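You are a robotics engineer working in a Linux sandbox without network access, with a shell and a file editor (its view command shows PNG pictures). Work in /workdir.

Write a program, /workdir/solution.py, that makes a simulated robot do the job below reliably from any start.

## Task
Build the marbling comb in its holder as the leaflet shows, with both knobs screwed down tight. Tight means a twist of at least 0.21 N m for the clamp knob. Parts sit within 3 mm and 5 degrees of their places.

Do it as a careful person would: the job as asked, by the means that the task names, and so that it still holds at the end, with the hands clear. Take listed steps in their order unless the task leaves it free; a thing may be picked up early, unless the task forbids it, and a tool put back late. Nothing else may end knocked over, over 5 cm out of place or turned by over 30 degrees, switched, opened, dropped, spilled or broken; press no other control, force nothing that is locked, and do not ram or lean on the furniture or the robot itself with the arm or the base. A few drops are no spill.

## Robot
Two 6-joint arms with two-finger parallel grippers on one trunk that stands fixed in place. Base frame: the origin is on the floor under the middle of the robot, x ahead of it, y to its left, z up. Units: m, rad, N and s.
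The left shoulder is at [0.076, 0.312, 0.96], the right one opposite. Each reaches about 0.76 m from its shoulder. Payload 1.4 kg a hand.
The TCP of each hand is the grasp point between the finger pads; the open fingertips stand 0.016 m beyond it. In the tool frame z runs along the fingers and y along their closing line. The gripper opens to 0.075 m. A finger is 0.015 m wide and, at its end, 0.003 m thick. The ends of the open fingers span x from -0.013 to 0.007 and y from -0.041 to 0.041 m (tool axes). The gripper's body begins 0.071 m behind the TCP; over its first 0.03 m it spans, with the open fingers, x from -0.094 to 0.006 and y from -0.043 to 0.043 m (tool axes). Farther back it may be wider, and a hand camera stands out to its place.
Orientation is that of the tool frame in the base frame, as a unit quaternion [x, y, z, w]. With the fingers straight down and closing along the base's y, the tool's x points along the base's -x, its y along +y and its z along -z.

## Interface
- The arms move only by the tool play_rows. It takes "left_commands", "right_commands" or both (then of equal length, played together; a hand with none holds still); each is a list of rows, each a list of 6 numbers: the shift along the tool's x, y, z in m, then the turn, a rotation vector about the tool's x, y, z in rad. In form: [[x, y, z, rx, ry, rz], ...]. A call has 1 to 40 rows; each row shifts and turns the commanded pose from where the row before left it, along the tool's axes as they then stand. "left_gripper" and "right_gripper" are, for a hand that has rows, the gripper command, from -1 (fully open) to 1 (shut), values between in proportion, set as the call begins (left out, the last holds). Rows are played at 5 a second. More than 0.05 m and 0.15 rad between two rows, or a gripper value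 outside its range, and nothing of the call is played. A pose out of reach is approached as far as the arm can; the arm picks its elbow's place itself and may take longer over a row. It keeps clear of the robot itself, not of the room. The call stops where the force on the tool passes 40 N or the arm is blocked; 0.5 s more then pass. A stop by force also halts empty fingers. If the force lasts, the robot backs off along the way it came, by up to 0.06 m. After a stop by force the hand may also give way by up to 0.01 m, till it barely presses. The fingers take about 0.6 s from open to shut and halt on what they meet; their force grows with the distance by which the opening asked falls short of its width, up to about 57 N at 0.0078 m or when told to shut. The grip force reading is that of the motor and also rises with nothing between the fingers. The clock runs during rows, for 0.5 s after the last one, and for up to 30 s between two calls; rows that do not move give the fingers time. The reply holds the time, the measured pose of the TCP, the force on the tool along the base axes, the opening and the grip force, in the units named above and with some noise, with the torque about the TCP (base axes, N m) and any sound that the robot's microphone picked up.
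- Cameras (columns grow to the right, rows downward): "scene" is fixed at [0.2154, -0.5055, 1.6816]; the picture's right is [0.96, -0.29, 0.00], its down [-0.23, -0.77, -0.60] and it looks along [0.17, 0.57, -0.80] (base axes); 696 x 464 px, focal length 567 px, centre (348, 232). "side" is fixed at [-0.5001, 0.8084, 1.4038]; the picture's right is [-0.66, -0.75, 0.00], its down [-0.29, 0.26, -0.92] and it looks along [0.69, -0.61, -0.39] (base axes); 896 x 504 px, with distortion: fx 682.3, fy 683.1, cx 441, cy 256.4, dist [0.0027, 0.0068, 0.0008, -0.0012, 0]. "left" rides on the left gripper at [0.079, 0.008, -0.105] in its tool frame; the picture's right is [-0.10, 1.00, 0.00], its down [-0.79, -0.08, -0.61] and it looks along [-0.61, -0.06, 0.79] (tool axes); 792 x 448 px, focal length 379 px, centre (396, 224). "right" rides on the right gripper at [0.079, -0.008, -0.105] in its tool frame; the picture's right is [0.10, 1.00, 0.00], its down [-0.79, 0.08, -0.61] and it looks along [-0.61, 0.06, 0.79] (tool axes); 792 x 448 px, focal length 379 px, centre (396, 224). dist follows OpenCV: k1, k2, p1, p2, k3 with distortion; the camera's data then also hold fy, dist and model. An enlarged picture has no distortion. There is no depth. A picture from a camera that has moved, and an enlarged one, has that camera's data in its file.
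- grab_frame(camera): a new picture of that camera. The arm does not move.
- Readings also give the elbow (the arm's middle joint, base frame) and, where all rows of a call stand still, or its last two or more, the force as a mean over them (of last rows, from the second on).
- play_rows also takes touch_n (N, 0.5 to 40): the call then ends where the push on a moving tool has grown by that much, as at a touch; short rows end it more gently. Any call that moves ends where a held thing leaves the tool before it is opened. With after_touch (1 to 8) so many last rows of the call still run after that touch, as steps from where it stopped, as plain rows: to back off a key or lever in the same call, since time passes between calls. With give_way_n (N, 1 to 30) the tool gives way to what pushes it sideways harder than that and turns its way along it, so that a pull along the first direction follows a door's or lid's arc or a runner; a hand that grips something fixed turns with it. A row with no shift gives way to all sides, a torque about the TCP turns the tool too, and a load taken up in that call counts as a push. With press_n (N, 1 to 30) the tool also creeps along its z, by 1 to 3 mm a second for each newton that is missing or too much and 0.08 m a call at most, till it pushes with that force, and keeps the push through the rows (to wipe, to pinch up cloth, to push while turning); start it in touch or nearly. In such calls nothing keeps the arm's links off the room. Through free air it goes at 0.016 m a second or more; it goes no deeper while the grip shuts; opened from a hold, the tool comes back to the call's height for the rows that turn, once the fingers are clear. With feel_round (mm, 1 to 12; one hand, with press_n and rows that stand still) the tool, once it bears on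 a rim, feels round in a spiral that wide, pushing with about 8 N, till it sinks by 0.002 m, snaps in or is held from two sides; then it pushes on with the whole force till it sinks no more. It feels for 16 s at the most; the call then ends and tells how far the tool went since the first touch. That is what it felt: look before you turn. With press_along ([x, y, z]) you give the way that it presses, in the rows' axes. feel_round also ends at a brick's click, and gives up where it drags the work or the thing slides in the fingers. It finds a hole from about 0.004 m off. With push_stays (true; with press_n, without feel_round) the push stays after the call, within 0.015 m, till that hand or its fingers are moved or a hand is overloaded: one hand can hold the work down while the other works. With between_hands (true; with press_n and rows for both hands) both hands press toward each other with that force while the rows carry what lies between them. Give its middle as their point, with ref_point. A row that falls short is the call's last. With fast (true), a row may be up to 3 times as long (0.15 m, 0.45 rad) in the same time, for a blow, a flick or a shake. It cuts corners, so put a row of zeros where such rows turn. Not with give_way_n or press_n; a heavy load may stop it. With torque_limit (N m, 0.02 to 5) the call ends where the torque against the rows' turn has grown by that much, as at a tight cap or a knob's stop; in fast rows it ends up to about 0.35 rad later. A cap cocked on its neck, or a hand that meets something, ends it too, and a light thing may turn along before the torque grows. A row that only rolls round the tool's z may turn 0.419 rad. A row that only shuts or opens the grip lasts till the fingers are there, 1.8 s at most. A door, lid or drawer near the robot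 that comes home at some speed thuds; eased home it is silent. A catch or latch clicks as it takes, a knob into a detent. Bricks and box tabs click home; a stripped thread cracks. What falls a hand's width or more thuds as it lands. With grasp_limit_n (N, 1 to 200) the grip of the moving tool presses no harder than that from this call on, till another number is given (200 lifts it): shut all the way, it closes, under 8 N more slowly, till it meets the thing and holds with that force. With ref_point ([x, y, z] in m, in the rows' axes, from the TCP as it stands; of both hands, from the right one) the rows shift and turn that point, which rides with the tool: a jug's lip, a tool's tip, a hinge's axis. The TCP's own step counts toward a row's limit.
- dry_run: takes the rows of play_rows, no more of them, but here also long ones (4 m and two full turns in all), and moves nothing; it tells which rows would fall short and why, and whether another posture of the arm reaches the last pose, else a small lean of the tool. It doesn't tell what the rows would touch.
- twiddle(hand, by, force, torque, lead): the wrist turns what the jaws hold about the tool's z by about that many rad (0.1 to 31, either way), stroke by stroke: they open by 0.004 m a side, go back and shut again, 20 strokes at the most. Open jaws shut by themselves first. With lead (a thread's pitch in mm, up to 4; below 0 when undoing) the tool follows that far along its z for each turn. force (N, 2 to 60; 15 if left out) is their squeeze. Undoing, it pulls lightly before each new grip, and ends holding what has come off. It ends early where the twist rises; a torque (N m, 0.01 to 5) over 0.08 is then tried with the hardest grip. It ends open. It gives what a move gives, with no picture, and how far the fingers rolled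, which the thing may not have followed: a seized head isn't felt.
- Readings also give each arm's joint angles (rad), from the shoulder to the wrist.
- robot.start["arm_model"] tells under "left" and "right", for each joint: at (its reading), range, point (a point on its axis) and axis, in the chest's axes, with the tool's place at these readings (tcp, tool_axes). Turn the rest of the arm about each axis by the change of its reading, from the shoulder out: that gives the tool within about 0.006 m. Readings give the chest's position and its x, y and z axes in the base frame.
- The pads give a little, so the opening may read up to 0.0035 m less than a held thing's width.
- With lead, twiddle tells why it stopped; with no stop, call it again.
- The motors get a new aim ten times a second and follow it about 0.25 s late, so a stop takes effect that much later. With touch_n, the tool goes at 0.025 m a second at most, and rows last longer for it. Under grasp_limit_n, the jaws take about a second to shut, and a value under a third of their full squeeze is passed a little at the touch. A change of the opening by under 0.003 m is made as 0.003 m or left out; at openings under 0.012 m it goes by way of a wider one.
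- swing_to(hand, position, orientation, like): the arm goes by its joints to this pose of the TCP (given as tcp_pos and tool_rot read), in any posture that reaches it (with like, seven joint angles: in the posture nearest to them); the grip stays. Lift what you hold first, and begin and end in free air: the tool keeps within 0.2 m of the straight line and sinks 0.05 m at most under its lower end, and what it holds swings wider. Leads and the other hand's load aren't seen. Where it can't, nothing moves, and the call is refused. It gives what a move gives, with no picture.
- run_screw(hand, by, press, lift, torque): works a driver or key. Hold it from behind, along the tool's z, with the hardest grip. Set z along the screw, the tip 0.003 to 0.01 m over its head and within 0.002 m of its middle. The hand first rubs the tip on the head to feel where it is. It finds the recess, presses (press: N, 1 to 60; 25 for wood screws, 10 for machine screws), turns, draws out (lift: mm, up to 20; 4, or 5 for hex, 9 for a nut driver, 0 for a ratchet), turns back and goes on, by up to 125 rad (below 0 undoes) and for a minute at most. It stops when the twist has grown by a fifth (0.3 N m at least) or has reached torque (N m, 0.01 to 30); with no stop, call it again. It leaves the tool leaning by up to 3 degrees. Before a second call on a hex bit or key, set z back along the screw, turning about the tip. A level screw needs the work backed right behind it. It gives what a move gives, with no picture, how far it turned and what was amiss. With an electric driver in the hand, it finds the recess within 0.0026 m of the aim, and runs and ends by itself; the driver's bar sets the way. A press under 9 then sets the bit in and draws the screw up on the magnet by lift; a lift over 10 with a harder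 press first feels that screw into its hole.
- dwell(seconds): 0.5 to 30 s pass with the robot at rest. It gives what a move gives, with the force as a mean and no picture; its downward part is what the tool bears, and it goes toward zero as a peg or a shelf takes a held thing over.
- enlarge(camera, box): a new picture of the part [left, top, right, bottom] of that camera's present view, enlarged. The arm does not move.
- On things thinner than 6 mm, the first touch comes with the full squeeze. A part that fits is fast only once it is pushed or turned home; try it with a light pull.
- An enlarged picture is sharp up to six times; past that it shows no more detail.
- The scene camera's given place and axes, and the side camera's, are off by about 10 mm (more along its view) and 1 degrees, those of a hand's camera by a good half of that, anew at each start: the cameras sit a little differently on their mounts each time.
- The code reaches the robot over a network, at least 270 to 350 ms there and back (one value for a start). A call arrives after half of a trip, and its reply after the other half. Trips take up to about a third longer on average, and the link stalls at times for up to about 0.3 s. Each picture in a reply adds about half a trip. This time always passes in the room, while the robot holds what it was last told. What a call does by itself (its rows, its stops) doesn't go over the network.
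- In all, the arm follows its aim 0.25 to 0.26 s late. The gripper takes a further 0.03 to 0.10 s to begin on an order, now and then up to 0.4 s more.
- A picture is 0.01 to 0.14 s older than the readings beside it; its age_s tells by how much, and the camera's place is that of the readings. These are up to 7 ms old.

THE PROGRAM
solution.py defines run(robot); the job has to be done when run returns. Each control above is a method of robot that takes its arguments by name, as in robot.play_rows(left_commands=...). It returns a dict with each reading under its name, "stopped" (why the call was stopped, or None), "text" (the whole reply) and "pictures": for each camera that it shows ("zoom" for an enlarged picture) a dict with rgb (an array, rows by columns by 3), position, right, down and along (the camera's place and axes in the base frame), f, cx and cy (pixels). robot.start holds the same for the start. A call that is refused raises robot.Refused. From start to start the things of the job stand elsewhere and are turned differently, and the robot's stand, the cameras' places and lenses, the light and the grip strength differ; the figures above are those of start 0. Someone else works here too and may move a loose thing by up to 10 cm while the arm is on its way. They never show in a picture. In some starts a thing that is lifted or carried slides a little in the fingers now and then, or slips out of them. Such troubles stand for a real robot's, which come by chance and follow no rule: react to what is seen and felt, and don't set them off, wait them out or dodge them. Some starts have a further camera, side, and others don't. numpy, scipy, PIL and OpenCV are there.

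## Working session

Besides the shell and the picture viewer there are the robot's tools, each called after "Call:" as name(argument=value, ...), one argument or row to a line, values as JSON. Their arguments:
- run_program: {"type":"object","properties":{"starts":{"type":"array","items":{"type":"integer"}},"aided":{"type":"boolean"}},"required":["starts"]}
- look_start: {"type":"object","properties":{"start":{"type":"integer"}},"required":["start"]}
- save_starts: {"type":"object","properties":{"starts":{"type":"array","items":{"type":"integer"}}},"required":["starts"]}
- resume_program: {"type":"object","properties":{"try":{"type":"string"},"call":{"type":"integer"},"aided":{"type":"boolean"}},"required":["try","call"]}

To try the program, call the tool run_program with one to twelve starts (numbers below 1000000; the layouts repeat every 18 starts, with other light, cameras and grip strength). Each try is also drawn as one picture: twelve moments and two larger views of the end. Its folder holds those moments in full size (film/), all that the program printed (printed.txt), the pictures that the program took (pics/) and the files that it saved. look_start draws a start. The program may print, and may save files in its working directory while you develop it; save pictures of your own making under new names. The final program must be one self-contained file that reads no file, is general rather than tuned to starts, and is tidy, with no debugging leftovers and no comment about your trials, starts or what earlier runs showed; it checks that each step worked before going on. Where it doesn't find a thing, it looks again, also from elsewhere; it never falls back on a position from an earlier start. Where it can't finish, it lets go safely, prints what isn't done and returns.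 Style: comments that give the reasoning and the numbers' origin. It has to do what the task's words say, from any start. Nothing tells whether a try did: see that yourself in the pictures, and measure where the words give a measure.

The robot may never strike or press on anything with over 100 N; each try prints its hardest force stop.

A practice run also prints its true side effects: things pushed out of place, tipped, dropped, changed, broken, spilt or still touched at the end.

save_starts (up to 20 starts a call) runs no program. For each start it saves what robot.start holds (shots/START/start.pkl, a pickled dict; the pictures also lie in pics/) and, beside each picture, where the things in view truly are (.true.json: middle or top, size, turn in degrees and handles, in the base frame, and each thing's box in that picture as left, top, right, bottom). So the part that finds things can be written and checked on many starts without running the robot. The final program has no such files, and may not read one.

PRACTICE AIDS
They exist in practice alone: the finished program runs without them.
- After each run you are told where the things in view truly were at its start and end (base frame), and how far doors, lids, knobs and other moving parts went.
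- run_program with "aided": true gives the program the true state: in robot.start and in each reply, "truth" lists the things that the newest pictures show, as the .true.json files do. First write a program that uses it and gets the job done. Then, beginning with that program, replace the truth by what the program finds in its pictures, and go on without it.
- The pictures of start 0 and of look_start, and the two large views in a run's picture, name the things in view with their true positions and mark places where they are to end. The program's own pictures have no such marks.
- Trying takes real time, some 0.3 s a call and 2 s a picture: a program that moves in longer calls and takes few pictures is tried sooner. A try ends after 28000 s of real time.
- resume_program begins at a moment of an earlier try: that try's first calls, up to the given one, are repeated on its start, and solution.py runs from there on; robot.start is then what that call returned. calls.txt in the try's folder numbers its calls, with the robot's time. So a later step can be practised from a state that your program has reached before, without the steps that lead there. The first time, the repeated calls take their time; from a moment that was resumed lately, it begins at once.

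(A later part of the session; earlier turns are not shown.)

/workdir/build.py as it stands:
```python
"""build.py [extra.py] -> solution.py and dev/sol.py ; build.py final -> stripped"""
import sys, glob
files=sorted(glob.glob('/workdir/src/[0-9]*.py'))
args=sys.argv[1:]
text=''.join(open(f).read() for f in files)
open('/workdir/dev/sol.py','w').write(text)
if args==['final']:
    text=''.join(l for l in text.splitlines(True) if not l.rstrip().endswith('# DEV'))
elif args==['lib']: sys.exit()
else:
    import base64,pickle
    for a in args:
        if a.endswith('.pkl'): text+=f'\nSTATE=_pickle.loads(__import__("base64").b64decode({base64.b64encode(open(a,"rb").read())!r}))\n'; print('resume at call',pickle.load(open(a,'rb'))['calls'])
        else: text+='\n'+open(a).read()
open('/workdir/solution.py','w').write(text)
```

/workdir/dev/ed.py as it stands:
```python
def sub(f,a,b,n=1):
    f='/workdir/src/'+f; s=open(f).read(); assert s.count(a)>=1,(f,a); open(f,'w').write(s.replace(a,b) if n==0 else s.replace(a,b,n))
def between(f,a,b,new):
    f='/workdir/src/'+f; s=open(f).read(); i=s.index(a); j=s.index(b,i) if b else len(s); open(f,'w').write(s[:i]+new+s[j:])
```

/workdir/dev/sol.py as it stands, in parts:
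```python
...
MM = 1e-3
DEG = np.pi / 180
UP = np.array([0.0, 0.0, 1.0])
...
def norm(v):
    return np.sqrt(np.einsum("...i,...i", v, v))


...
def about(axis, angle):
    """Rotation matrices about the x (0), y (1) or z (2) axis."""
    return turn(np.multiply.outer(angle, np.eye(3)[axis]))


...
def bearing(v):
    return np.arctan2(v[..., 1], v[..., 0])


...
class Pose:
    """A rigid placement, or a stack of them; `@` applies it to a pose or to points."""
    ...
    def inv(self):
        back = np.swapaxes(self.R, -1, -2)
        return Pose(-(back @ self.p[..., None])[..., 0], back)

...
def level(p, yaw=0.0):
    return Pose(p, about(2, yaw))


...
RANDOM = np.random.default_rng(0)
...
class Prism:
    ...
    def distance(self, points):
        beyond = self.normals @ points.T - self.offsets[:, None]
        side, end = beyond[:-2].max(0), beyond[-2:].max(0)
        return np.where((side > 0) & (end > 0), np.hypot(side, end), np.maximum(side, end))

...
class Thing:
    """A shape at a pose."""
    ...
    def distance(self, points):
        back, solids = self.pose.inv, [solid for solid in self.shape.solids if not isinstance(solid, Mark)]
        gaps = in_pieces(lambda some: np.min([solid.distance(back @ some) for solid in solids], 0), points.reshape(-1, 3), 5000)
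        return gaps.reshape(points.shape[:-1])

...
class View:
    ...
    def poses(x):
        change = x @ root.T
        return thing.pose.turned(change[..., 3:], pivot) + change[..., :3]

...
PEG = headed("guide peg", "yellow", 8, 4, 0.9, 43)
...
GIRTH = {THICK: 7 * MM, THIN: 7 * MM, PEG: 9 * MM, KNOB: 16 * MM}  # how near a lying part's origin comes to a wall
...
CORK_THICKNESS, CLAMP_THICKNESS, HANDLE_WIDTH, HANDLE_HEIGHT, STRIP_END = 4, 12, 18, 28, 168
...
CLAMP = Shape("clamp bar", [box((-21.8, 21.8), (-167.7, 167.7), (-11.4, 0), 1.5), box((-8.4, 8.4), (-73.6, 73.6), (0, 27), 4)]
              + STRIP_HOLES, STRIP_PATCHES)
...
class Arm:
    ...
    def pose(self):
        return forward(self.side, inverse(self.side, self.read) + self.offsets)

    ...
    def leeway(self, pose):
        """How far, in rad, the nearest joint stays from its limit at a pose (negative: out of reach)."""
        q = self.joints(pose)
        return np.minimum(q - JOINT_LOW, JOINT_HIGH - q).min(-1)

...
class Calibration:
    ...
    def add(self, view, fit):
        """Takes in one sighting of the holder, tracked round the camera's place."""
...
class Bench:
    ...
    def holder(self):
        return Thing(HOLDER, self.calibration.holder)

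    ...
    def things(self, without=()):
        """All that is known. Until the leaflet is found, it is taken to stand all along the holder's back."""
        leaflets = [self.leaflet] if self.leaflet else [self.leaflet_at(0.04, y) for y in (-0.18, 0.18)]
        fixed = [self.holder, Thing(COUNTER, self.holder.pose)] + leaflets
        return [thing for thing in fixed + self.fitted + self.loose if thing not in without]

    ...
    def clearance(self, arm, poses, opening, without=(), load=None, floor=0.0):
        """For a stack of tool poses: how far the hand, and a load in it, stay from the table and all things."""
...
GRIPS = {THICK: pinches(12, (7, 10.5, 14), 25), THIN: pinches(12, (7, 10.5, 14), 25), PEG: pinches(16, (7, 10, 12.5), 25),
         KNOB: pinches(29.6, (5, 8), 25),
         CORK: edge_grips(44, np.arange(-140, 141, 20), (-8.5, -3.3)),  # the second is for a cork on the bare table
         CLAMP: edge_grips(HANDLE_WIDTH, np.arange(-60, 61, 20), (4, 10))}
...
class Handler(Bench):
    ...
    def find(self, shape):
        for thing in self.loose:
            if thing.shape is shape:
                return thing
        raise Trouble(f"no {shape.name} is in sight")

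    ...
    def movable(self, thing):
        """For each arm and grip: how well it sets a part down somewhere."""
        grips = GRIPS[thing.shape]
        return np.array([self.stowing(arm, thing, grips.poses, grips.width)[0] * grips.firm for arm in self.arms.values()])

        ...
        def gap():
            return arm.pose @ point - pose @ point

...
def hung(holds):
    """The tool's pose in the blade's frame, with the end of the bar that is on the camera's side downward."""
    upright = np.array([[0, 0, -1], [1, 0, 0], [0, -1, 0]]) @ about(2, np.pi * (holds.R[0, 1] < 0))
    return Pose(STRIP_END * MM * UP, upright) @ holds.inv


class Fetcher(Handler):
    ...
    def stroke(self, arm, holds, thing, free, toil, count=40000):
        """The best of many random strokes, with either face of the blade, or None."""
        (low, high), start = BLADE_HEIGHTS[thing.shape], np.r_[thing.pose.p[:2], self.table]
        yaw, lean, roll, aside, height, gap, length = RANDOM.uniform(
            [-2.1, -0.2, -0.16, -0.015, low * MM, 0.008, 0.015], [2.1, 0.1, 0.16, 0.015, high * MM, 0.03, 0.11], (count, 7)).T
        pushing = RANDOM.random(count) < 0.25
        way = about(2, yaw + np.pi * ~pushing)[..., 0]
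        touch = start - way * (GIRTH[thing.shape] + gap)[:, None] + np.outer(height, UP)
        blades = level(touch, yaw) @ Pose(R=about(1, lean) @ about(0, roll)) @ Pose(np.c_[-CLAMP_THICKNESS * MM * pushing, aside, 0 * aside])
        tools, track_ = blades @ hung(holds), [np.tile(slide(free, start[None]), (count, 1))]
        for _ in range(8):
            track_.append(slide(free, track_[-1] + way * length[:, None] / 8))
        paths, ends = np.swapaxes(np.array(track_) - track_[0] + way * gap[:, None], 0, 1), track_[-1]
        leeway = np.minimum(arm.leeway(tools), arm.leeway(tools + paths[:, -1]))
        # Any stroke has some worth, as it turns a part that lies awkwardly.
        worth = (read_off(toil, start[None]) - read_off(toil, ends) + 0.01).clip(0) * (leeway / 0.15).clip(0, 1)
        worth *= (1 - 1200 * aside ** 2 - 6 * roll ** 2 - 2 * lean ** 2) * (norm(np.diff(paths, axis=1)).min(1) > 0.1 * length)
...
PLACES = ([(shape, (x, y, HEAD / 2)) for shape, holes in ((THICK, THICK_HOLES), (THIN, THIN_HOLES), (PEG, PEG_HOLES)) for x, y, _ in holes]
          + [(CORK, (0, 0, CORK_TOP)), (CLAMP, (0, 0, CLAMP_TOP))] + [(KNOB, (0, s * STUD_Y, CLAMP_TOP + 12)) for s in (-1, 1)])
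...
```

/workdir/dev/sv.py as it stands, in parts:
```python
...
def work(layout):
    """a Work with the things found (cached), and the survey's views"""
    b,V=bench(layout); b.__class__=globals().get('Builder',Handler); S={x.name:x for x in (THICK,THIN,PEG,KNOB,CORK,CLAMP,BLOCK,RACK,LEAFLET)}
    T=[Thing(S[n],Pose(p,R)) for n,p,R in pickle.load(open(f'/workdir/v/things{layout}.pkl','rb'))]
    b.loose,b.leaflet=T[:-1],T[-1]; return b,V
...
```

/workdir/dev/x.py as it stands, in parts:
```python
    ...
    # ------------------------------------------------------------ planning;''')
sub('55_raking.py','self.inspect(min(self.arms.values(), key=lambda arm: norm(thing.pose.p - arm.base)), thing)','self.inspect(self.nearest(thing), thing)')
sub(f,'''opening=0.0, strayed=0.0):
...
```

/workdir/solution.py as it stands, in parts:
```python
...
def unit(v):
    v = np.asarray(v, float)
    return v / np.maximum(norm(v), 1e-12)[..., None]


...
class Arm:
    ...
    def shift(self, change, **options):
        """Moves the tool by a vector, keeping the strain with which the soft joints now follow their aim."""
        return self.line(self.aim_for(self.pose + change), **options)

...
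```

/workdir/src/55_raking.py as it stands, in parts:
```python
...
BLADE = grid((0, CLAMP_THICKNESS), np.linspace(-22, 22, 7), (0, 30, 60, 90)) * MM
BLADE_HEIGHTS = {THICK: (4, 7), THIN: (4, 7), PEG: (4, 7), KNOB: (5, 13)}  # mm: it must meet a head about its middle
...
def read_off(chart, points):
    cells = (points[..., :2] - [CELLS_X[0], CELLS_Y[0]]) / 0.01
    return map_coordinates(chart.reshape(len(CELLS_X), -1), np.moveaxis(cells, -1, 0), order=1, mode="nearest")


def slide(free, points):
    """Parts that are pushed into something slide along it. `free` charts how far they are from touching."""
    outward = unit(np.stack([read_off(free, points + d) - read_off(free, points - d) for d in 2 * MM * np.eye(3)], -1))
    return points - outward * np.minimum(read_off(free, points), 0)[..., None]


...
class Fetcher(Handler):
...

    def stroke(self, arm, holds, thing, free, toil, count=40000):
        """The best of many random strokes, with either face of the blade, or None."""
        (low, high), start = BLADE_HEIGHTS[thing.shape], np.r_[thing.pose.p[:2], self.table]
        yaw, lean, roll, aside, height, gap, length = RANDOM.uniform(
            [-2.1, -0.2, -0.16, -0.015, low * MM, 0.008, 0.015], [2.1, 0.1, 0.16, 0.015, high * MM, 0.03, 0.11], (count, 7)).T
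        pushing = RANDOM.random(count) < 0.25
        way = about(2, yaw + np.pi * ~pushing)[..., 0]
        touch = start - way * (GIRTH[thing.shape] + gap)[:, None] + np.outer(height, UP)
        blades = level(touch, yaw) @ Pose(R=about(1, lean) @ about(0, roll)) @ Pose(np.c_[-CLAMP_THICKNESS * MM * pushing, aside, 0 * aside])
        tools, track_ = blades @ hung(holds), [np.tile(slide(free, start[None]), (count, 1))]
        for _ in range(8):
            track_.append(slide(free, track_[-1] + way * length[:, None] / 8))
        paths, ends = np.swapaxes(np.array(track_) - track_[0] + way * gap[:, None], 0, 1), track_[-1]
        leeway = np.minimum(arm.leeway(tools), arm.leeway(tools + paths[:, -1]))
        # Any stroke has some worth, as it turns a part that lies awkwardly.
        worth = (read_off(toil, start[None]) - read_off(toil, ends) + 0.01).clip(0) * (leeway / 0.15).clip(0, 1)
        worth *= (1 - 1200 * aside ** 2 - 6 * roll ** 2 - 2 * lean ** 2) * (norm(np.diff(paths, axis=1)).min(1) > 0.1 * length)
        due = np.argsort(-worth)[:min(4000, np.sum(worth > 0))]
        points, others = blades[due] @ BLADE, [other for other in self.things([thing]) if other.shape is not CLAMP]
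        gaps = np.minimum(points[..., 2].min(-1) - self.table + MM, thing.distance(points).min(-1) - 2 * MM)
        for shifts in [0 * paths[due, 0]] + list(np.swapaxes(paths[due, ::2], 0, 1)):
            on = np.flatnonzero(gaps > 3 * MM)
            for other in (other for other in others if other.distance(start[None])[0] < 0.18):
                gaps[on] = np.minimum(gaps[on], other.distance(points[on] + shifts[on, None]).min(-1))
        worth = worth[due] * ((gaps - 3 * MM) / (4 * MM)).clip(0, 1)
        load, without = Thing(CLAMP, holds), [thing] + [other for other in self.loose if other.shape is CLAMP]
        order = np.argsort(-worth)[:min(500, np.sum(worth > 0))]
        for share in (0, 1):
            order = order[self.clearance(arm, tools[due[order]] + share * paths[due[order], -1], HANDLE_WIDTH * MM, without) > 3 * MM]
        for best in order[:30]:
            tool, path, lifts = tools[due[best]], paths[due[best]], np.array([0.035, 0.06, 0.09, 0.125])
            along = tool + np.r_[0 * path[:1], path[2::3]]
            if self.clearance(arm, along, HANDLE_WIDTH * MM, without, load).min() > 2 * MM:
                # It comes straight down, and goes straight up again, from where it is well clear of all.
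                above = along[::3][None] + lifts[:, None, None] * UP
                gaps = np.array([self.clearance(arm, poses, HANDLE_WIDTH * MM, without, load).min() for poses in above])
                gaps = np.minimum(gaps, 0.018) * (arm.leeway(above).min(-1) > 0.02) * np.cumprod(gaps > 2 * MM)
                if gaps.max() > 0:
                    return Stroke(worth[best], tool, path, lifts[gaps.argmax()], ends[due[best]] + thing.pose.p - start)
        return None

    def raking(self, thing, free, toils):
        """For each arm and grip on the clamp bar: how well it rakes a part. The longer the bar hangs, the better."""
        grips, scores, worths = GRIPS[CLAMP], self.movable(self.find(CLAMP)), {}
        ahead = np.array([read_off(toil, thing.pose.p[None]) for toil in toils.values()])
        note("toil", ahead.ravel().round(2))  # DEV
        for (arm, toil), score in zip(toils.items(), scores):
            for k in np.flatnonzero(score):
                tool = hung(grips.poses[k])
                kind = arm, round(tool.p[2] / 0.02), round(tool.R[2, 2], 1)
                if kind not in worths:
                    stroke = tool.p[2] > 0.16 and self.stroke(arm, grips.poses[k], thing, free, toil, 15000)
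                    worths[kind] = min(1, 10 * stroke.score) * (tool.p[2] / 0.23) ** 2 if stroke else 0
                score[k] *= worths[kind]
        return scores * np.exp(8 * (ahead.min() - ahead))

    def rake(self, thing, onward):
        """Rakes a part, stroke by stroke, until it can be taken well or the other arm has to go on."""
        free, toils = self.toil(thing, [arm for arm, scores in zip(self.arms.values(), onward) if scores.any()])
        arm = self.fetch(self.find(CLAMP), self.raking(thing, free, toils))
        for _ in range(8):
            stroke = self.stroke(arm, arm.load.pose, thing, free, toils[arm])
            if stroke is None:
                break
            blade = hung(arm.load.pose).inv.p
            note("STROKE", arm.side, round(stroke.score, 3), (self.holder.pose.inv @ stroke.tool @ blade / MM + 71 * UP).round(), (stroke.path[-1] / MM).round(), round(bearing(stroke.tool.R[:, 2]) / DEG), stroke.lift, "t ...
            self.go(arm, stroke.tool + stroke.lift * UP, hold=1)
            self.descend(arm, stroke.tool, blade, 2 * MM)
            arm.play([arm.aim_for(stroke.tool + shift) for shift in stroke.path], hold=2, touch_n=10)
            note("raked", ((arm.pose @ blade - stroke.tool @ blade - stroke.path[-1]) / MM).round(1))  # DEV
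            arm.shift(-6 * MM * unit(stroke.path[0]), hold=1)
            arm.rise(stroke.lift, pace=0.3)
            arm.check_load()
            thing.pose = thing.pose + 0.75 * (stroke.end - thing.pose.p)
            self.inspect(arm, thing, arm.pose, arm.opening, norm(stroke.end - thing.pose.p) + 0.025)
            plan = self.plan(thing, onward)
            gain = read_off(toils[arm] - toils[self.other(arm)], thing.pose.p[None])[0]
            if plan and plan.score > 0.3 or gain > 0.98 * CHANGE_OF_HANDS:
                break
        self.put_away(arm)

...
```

View /workdir/v/a.png

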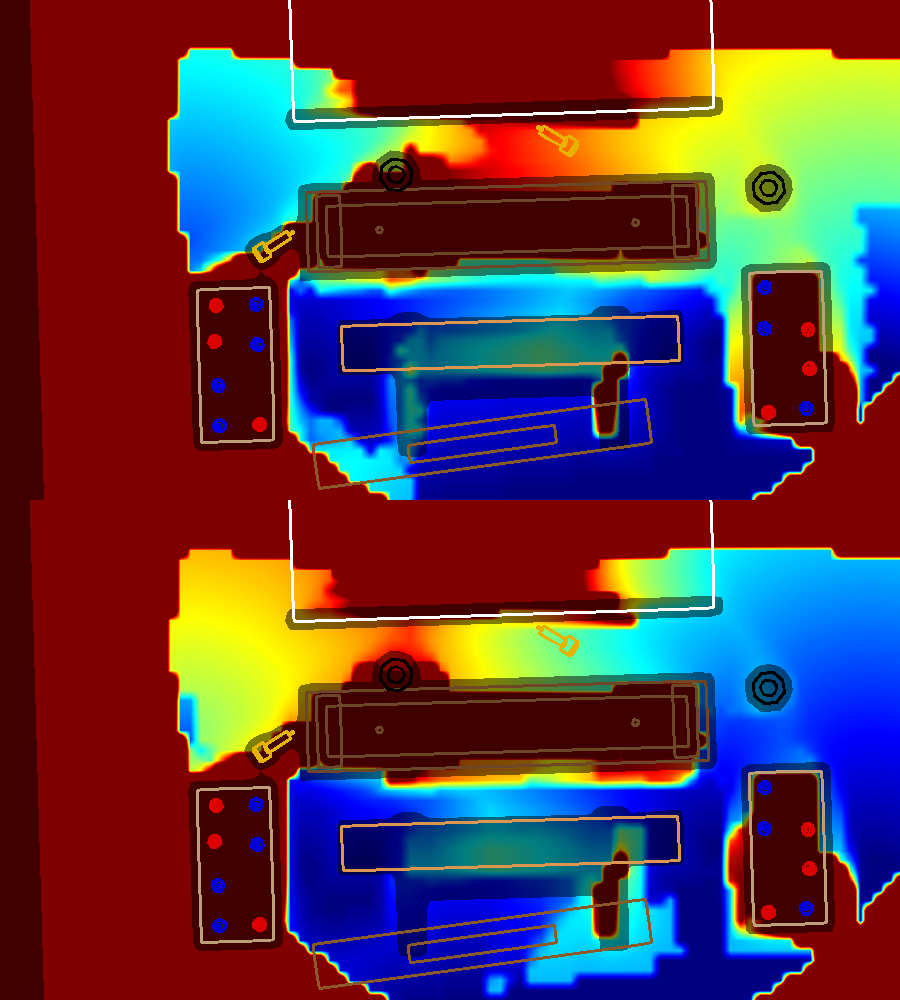

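```bash
cd /workdir/dev; cat > p1.py <<'EOF'
from ed import *
sub('55_raking.py','''            [-2.1, -0.2, -0.16, -0.015, low * MM, 0.008, 0.015], [2.1, 0.1, 0.16, 0.015, high * MM, 0.03, 0.11], (count, 7)).T
''','''            [-2.1, -0.2, -0.16, -0.015, low * MM, 0.008, 0.015], [2.1, 0.1, 0.16, 0.015, high * MM, 0.03, 0.11], (count, 7)).T
''')
sub('55_raking.py','''        touch = start - way * (GIRTH[thing.shape] + gap)[:, None] + np.outer(height, UP)
''','''        gap = gap + (-way @ (thing.pose.R @ thing.shape.tip) - GIRTH[thing.shape]).clip(0) * (RANDOM.random(count) < 0.5)  # beyond a shaft
        touch = start - way * (GIRTH[thing.shape] + gap)[:, None] + np.outer(height, UP)
''')
EOF
python p1.py; cd ..; python build.py lib; cd dev; cat > t52.py <<'EOF'
from sv import *
import sol
L=int(sys.argv[1]); b,V=work(L); H=b.holder.pose
for shape,at in PLACES[:13]:
    b.loose.remove(b.find(shape)); b.fitted.append(Thing(shape,H@Pose(np.array(at)*MM)))
thing=min((t for t in b.loose if t.shape is PEG),key=lambda t:t.pose.p[1])
free,toils=b.toil(thing,list(b.arms.values()))
G=GRIPS[CLAMP]; mv=b.movable(b.find(CLAMP))
for (arm,toil),sc in zip(toils.items(),mv):
    seen=set()
    for k in np.flatnonzero(sc):
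        tool=hung(G.poses[k]); kind=round(tool.p[2]/.02),round(tool.R[2,2],1)
        if kind in seen or tool.p[2]<.19: continue
        seen.add(kind); s=b.stroke(arm,G.poses[k],thing,free,toil,40000)
        print(arm.side,kind,s and (round(s.score,3),(H.inv@s.tool@hung(G.poses[k]).inv.p/MM).round(),round(bearing(s.tool.R[:,2])/DEG),(s.path[-1]/MM).round(),(H.inv@s.end/MM).round()))
EOF
python t52.py 14
```

```text
left (11, np.float64(-0.2)) (np.float64(0.003), array([ 65., -33., -67.]), -49, array([ 20., -23.,   0.]), array([ 90., -78., -63.]))
left (11, np.float64(0.3)) (np.float64(0.016), array([ 62., -37., -63.]), -48, array([ 20., -20.,   0.]), array([ 91., -78., -63.]))
left (11, np.float64(0.5)) (np.float64(0.003), array([ 60., -38., -64.]), -31, array([ 21., -11.,   0.]), array([ 92., -72., -63.]))
left (11, np.float64(0.6)) None
left (10, np.float64(0.3)) (np.float64(0.006), array([ 63., -37., -64.]), -38, array([ 21., -15.,   0.]), array([ 93., -75., -63.]))
left (10, np.float64(0.5)) None
left (10, np.float64(0.6)) None
right (11, np.float64(-0.2)) (np.float64(0.005), array([ 84., -20., -67.]), 72, array([-17., -55.,   0.]), array([ 71., -85., -63.]))
right (11, np.float64(0.0)) (np.float64(0.008), array([ 59., -40., -66.]), -29, array([ 22., -12.,   0.]), array([ 93., -73., -63.]))
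right (11, np.float64(0.2)) (np.float64(0.006), array([ 58., -41., -66.]), -31, array([ 20., -12.,   0.]), array([ 91., -73., -63.]))
right (11, np.float64(0.3)) (np.float64(0.002), array([ 56., -39., -66.]), -27, array([ 25., -13.,   0.]), array([ 94., -73., -63.]))
right (11, np.float64(0.5)) None
right (11, np.float64(0.6)) None
right (10, np.float64(-0.2)) (np.float64(0.005), array([ 87., -20., -64.]), 76, array([-18., -80.,   0.]), array([  67., -109.,  -63.]))
right (10, np.float64(0.0)) (np.float64(0.007), array([ 83., -20., -65.]), 75, array([-13., -50.,   0.]), array([ 74., -81., -63.]))
right (10, np.float64(0.2)) (np.float64(0.006), array([ 84., -10., -65.]), 73, array([-18., -57.,   0.]), array([ 73., -79., -63.]))
right (10, np.float64(0.3)) (np.float64(0.0), array([ 48., -56., -65.]), -13, array([26., -6.,  0.]), array([ 94., -68., -63.]))
right (10, np.float64(0.5)) None
right (10, np.float64(0.6)) None
```

```bash
cd /workdir/dev; cat > p1.py <<'EOF'
from ed import *
between('55_raking.py','''        yaw, lean, roll, aside, height, gap, length =''','''        leeway = np.minimum(arm.leeway(tools), arm''','''        yaw, lean, roll, aside, height, gap, skew, length = RANDOM.uniform(
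            [-2.1, -0.2, -0.16, -0.015, low * MM, 0.008, -0.8, 0.015],
            [2.1, 0.1, 0.16, 0.015, high * MM, 0.022 + norm(thing.shape.tip), 0.8, 0.11], (count, 8)).T
        pushing = RANDOM.random(count) < 0.25
        way, run_up = (about(2, yaw + np.pi * ~pushing + by)[..., 0] for by in (0, skew))  # it may come at the part aslant
        first = start - way * GIRTH[thing.shape] - run_up * gap[:, None] + np.outer(height, UP)
        blades = level(first, yaw) @ Pose(R=about(1, lean) @ about(0, roll)) @ Pose(np.c_[-CLAMP_THICKNESS * MM * pushing, aside, 0 * aside])
        tools, track_ = blades @ hung(holds), [np.tile(slide(free, start[None]), (count, 1))]
        for _ in range(8):
            track_.append(slide(free, track_[-1] + way * length[:, None] / 8))
        paths, ends = np.swapaxes(np.array(track_) - track_[0] + run_up * gap[:, None], 0, 1), track_[-1]
''')
sub('55_raking.py','- 2 * lean ** 2) *','- 2 * lean ** 2 - 0.1 * skew ** 2) *')
sub('55_raking.py','[:min(4000, np.sum(worth > 0))]','[:min(6000, np.sum(worth > 0))]')
EOF
python p1.py; cd ..; python build.py lib; cd dev; time python t52.py 14 | sed 's/np.float64//g; s/array//g'
```

```text
left (11, (-0.2)) ((0.004), ([ 81., -22., -65.]), -60, ([  1., -35.,   0.]), ([ 85., -79., -63.]))
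left (11, (0.3)) ((0.022), ([ 64., -15., -65.]), -48, ([ 18., -42.,   0.]), ([ 89., -77., -63.]))
left (11, (0.5)) ((0.001), ([ 66., -29., -64.]), -45, ([ 17., -22.,   0.]), ([ 90., -75., -63.]))
left (11, (0.6)) None
left (10, (0.3)) ((0.009), ([ 61., -38., -64.]), -40, ([ 22., -14.,   0.]), ([ 91., -75., -63.]))
left (10, (0.5)) None
left (10, (0.6)) None
right (11, (-0.2)) ((0.02), ([ 81., -13., -64.]), 54, ([-16., -56.,   0.]), ([ 66., -81., -63.]))
right (11, (0.0)) ((0.024), ([ 72., -16., -64.]), 72, ([  4., -68.,   0.]), ([ 69., -92., -63.]))
right (11, (0.2)) ((0.026), ([ 78., -17., -64.]), 70, ([ -5., -69.,   0.]), ([ 66., -93., -63.]))
right (11, (0.3)) ((0.018), ([ 68.,   3., -64.]), 63, ([ -1., -78.,   0.]), ([ 67., -87., -63.]))
right (11, (0.5)) ((0.004), ([ 74.,  -5., -64.]), 54, ([-12., -70.,   0.]), ([ 62., -87., -63.]))
right (11, (0.6)) None
right (10, (-0.2)) ((0.042), ([ 76.,  -8., -64.]), 69, ([ -6., -87.,   0.]), ([  63., -103.,  -63.]))
right (10, (0.0)) ((0.025), ([ 84., -20., -64.]), 70, ([-15., -81.,   0.]), ([  61., -108.,  -63.]))
right (10, (0.2)) ((0.022), ([ 65., -18., -65.]), 75, ([  3., -80.,   0.]), ([  65., -108.,  -63.]))
right (10, (0.3)) ((0.017), ([ 81., -17., -64.]), 60, ([-11., -65.,   0.]), ([ 64., -89., -63.]))
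right (10, (0.5)) None
right (10, (0.6)) None
real	0m12.485s
user	0m12.352s
sys	0m0.300s
```

```bash
cd /workdir/dev; cat > p1.py <<'EOF'
from ed import *
between('55_raking.py','''    def stroke(self''','''        for best in order[:30]:''','''    def try_strokes(self, arm, holds, thing, free, toil, strokes):
        """For strokes given as rows of numbers: their worth, the tool's first poses and shifts, and where the part gets to."""
        yaw, lean, roll, aside, height, gap, skew, length, face = strokes.T
        start, pushing = np.r_[thing.pose.p[:2], self.table], face < 0.25
        way, run_up = (about(2, yaw + np.pi * ~pushing + by)[..., 0] for by in (0, skew))  # it may come at the part aslant
        first = start - way * GIRTH[thing.shape] - run_up * gap[:, None] + np.outer(height, UP)
        blades = level(first, yaw) @ Pose(R=about(1, lean) @ about(0, roll)) @ Pose(np.c_[-CLAMP_THICKNESS * MM * pushing, aside, 0 * aside])
        tools, track_ = blades @ hung(holds), [np.tile(slide(free, start[None]), (len(yaw), 1))]
        for _ in range(8):
            track_.append(slide(free, track_[-1] + way * length[:, None] / 8))
        paths, ends = np.swapaxes(np.array(track_) - track_[0] + run_up * gap[:, None], 0, 1), track_[-1]
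        leeway = np.minimum(arm.leeway(tools), arm.leeway(tools + paths[:, -1]))
        # Any stroke has some worth, as it turns a part that lies awkwardly.
        worth = (read_off(toil, start[None]) - read_off(toil, ends) + 0.01).clip(0) * (leeway / 0.15).clip(0, 1)
        worth *= (1 - 1200 * aside ** 2 - 6 * roll ** 2 - 2 * lean ** 2 - 0.1 * skew ** 2) * (norm(np.diff(paths, axis=1)).min(1) > 0.1 * length)
        due = np.flatnonzero(worth > 0)
        points, others = blades[due] @ BLADE, [other for other in self.things([thing]) if other.shape is not CLAMP]
        gaps = np.minimum(points[..., 2].min(-1) - self.table + MM, thing.distance(points).min(-1) - 2 * MM)
        for shifts in [0 * paths[due, 0]] + list(np.swapaxes(paths[due, ::2], 0, 1)):
            for other in (other for other in others if other.distance(start[None])[0] < 0.18):
                on = np.flatnonzero(gaps > 3 * MM)
                gaps[on] = np.minimum(gaps[on], other.distance(points[on] + shifts[on, None]).min(-1))
        worth[due] *= ((gaps - 3 * MM) / (4 * MM)).clip(0, 1)
        return worth, tools, paths, ends + thing.pose.p - start

    def stroke(self, arm, holds, thing, free, toil, count=30000):
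        """The best of many random strokes and of others like the good ones, with either face of the blade, or None."""
        low, high = BLADE_HEIGHTS[thing.shape]
        least = np.array([-2.1, -0.2, -0.16, -0.015, low * MM, 0.008, -0.8, 0.015, 0])
        most = np.array([2.1, 0.1, 0.16, 0.015, high * MM, 0.022 + norm(thing.shape.tip), 0.8, 0.11, 1])
        strokes = RANDOM.uniform(least, most, (count, 9))
        worth, tools, paths, ends = self.try_strokes(arm, holds, thing, free, toil, strokes)
        for spread in (0.1, 0.05):
            good = strokes[np.argsort(-worth)[:count // 100]]
            strokes = np.r_[good, RANDOM.normal(good[:count // 300].repeat(30, 0), spread * (most - least)).clip(least, most)]
            worth, tools, paths, ends = self.try_strokes(arm, holds, thing, free, toil, strokes)
        load, without = Thing(CLAMP, holds), [thing] + [other for other in self.loose if other.shape is CLAMP]
        order = np.argsort(-worth)[:min(count // 40, np.sum(worth > 0))]
        for share in (0, 1):
            order = order[self.clearance(arm, tools[order] + share * paths[order, -1], HANDLE_WIDTH * MM, without) > 3 * MM]
''')
sub('55_raking.py','''        for best in order[:30]:
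            tool, path, lifts = tools[due[best]], paths[due[best]], np''','''        for best in np.r_[order[:10], order[10::len(order) // 20 + 1]]:
            tool, path, lifts = tools[best], paths[best], np''')
sub('55_raking.py','ends[due[best]] + thing.pose.p - start)','ends[best])')
sub('55_raking.py','toil, 15000)','toil, 9000)')
EOF
python p1.py; cd ..; python build.py lib; cd dev; time python t52.py 14 | sed 's/np.float64//g; s/array//g'
```

```text
left (11, (-0.2)) ((0.017), ([ 71., -22., -65.]), -55, ([ 15., -41.,   0.]), ([ 91., -84., -63.]))
left (11, (0.3)) ((0.021), ([ 67.,  -2., -65.]), -49, ([ 10., -57.,   0.]), ([ 88., -76., -63.]))
left (11, (0.5)) ((0.006), ([ 59., -38., -64.]), -31, ([ 22., -10.,   0.]), ([ 91., -72., -63.]))
left (11, (0.6)) None
left (10, (0.3)) ((0.01), ([ 61., -41., -66.]), -37, ([ 20., -10.,   0.]), ([ 90., -74., -63.]))
left (10, (0.5)) None
left (10, (0.6)) None
right (11, (-0.2)) ((0.04), ([ 82., -20., -64.]), 72, ([-13., -78.,   0.]), ([  64., -105.,  -63.]))
right (11, (0.0)) ((0.042), ([ 72.,  -8., -64.]), 69, ([ -3., -83.,   0.]), ([ 64., -99., -63.]))
right (11, (0.2)) ((0.037), ([ 67., -18., -64.]), 66, ([  3., -65.,   0.]), ([ 65., -91., -63.]))
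right (11, (0.3)) ((0.036), ([ 68., -20., -65.]), 69, ([  0., -71.,   0.]), ([ 63., -99., -63.]))
right (11, (0.5)) ((0.006), ([ 69.,  -1., -65.]), 54, ([ -3., -67.,   0.]), ([ 66., -81., -63.]))
right (11, (0.6)) None
right (10, (-0.2)) ((0.034), ([ 73.,  -5., -64.]), 72, ([  -3., -101.,    0.]), ([  61., -113.,  -63.]))
right (10, (0.0)) ((0.042), ([ 73., -13., -64.]), 70, ([ -3., -70.,   0.]), ([ 67., -92., -63.]))
right (10, (0.2)) ((0.045), ([ 77., -12., -64.]), 71, ([ -7., -78.,   0.]), ([ 65., -98., -63.]))
right (10, (0.3)) ((0.035), ([ 68.,   2., -64.]), 69, ([  2., -90.,   0.]), ([ 64., -97., -63.]))
right (10, (0.5)) ((0.004), ([ 65.,  11., -62.]), 55, ([ -1., -72.,   0.]), ([ 70., -77., -63.]))
right (10, (0.6)) None
real	0m28.929s
user	0m28.748s
sys	0m0.350s
```

```bash
cd /workdir/dev; cat > p1.py <<'EOF'
from ed import *
between('55_raking.py','''        strokes = RANDOM.uniform(least''','''        for best in np.r_''','''        load, without = Thing(CLAMP, holds), [thing] + [other for other in self.loose if other.shape is CLAMP]
        strokes = RANDOM.uniform(least, most, (count, 9))
        for spread in (0.1, 0.05, 0):
            worth, tools, paths, ends = self.try_strokes(arm, holds, thing, free, toil, strokes)
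            order = np.argsort(-worth)[:min(count // 60, np.sum(worth > 0))]
            for share in (0, 1):
                order = order[self.clearance(arm, tools[order] + share * paths[order, -1], HANDLE_WIDTH * MM, without) > 3 * MM]
            if not len(order):
                return None
            alike = RANDOM.normal(strokes[order[:count // 300]].repeat(30, 0), spread * (most - least))
            strokes = np.r_[strokes[order], alike.clip(least, most)]
''')
EOF
python p1.py; cd ..; python build.py lib; cd dev; (F=13 T=16 python dry.py 14 11 6 8 > o1.txt 2>&1 & F=13 T=16 python dry.py 13 16 14 0 2 > o2.txt 2>&1; wait); cat o1.txt o2.txt
```

```text
14 ok 428s 174c 43v cpu101 13:clampr0.23 ~r0.043 ~r0.084 ~r0.046 ~r0.015 ~r0.017 13:guider0.51> 14:guidel0.42> 15:clampl0.42 ~l0.138 ~l0.048 GAP (0.0024, ['descend', 'settle'], '15') LEE (0.05, ['park', 'go'], '15')
11 ok 327s 132c 37v cpu115 13:guider0.6> ~r0.129 ~r0.104 ~r0.086 15:knobr0.39 GAP (-0.0003, ['fetch_strip', 'hand_over'], '15') LEE (0.14, ['fetch_strip', 'hand_over'], '15')
6 ok 301s 119c 35v cpu83 ~r0.115 14:guider0.17> ~r0.149 ~r0.109 GAP (-0.0024, ['fetch_strip', 'hand_over'], '15') LEE (0.08, ['persist', 'lay'], '15')
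8 norm(rows[:,3:]).max()<=.15,rows
           ^^^^^^^^^^^^^^^^^^^^^^^^^^^^^^^^^^^^^^^^^^^^^^^^^^^^^^^^^^^^^^^^^^^^^^^^^^^^^
AssertionError: [[-0.004  -0.0135 -0.056   0.0001  0.0001  0.0004]
 [-0.0008  0.0004 -0.0127  0.      0.      0.0001]
 [-0.0008  0.0004 -0.0127  0.      0.      0.0001]
 [-0.0008  0.0004 -0.0127  0.      0.      0.0001]
 [-0.0008  0.0004 -0.0127  0.      0.0001  0.0001]
 [-0.0008  0.0004 -0.0127  0.      0.0001  0.0001]
 [-0.0008  0.0004 -0.0127  0.      0.0001  0.0001]
 [-0.0008  0.0004 -0.0127  0.      0.0001  0.0001]
 [-0.0008  0.0004 -0.0127  0.      0.0001  0.0001]
 [ 0.      0.      0.      0.      0.      0.    ]
 [ 0.      0.      0.      0.      0.      0.    ]]
 77s 31c 6v cpu52 13:clampl0.49> ~r0.117 ~r0.086 GAP (0.0037, ['descend', 'settle'], '13') LEE (0.27, ['fetch', 'rake'], '13')
13 ok 269s 111c 33v cpu62 14:guidel0.44> ~r0.149 ~r0.131 15:knobr0.43 GAP (-0.0003, ['fetch_strip', 'hand_over'], '15') LEE (0.14, ['hand_over', 'go'], '15')
16 ok 329s 133c 36v cpu79 13:guider0.29> 15:clampr0.55> ~r0.127 ~r0.156 ~r0.119 GAP (-0.0024, ['fetch_strip', 'hand_over'], '15') LEE (-0.0, ['hand_over', 'go'], '15')
14 norm(rows[:,3:]).max()<=.15,rows
           ^^^^^^^^^^^^^^^^^^^^^^^^^^^^^^^^^^^^^^^^^^^^^^^^^^^^^^^^^^^^^^^^^^^^^^^^^^^^^
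AssertionError: [[-0.0039 -0.021  -0.0529  0.0009  0.0023  0.0006]
 [-0.0004  0.0002 -0.0046  0.0001  0.0002  0.    ]
 [-0.0004  0.0002 -0.0046  0.0001  0.0003  0.    ]
 [-0.0002 -0.0015 -0.0037  0.0001  0.0002  0.    ]
 [-0.0002 -0.0019 -0.0035  0.0001  0.0003  0.    ]
 [-0.0002 -0.0019 -0.0035  0.0001  0.0003  0.    ]
 [-0.0002 -0.002  -0.0037  0.0001  0.0003  0.    ]
 [-0.0003 -0.0014 -0.0041  0.0001  0.0003  0.    ]
 [-0.0003 -0.0012 -0.0044  0.0001  0.0004  0.    ]
 [ 0.      0.      0.      0.      0.      0.    ]
 [ 0.      0.      0.      0.      0.      0.    ]]
 89s 31c 6v cpu31 13:clampr0.25 ~r0.032 ~r0.03 ~r0.033 ~r0.028 GAP (0.0036, ['descend', 'settle'], '13') LEE (0.0, ['view_of', 'go'], '13')
0 ok 191s 69c 26v cpu43 14:clampl0.29 ~l0.048 GAP (-0.0058, ['fetch_strip', 'hand_over'], '15') LEE (0.11, ['persist', 'lay'], '15')
2 ok 240s 102c 32v cpu39 ~r0.117 13:guider0.49> 14:guider0.55> 15:knobr0.41 GAP (-0.0003, ['fetch_strip', 'hand_over'], '15') LEE (0.15, ['rake', 'go'], '13')
```

```bash
cd /workdir/dev; cat > p1.py <<'EOF'
from ed import *
sub('55_raking.py','for shift in stroke.path], hold=2','for shift in [stroke.path[0] / 2, *stroke.path]], hold=2')
sub('55_raking.py','arm.shift(-6 * MM * unit(stroke.path[0]), hold=1)','arm.shift(-6 * MM * unit(stroke.path[-1]), hold=1)')
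EOF
python p1.py; cd ..; python build.py lib; cd dev; (F=13 python dry.py 14 8 > o1.txt 2>&1 & F=0 python dry.py 9 > o2.txt 2>&1; wait); cat o1.txt o2.txt; cd ..; python build.py; tail -n 12 solution.py; rm -rf src_020; cp -r src src_023
```

```text
14 ok 625s 251c 67v cpu111 13:clampr0.23 ~r0.043 ~r0.084 ~r0.046 ~r0.015 ~r0.017 13:guider0.51> 14:guidel0.42> 15:clampl0.42 ~l0.138 ~l0.048 16:clampl0.37 T45:93 T55:93 GAP (-0.0072, ['fetch_strip', 'hand_over'], '16') LEE (0.05, ['park', 'go'], '15')
8 ok 521s 206c 59v cpu90 13:clampl0.47> 13:clampr0.47 ~r0.117 ~r0.096 13:guider0.66> 14:guidel0.65> 16:clampl0.36 T45:96 T45:137 GAP (-0.0073, ['fetch_strip', 'hand_over'], '16') LEE (0.05, ['fetch_strip', 'hand_over'], '16')
9 ok 887s 367c 138v cpu75 ~l0.12 14:guidel0.32> 15:clampr0.3 ~r0.072 16:clampr0.37 T60:93 T45:93 GAP (-0.0033, ['fetch_strip', 'hand_over'], '15') LEE (0.08, ['fetch_strip', 'hand_over'], '15')
            if arm.load:  # with no place found for it, it is lowered till it rests
                arm.rise(self.table - arm.pose.p[2], touch_n=6)
                self.let_go(arm, 0.06)


def run(robot):
    _ONLINE[0], robot = True, Counting(robot)  # DEV
    builder = Builder(robot)
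    left = builder.build()
    builder.withdraw()
    note("END", left, max(arm.reply["clock"] for arm in builder.arms.values()), round(_time.process_time()), __import__("resource").getrusage(0).ru_maxrss // 1024)  # DEV
    print("Not fitted: " + ", ".join(left) if left else "The comb is built and both knobs are tight.")
```

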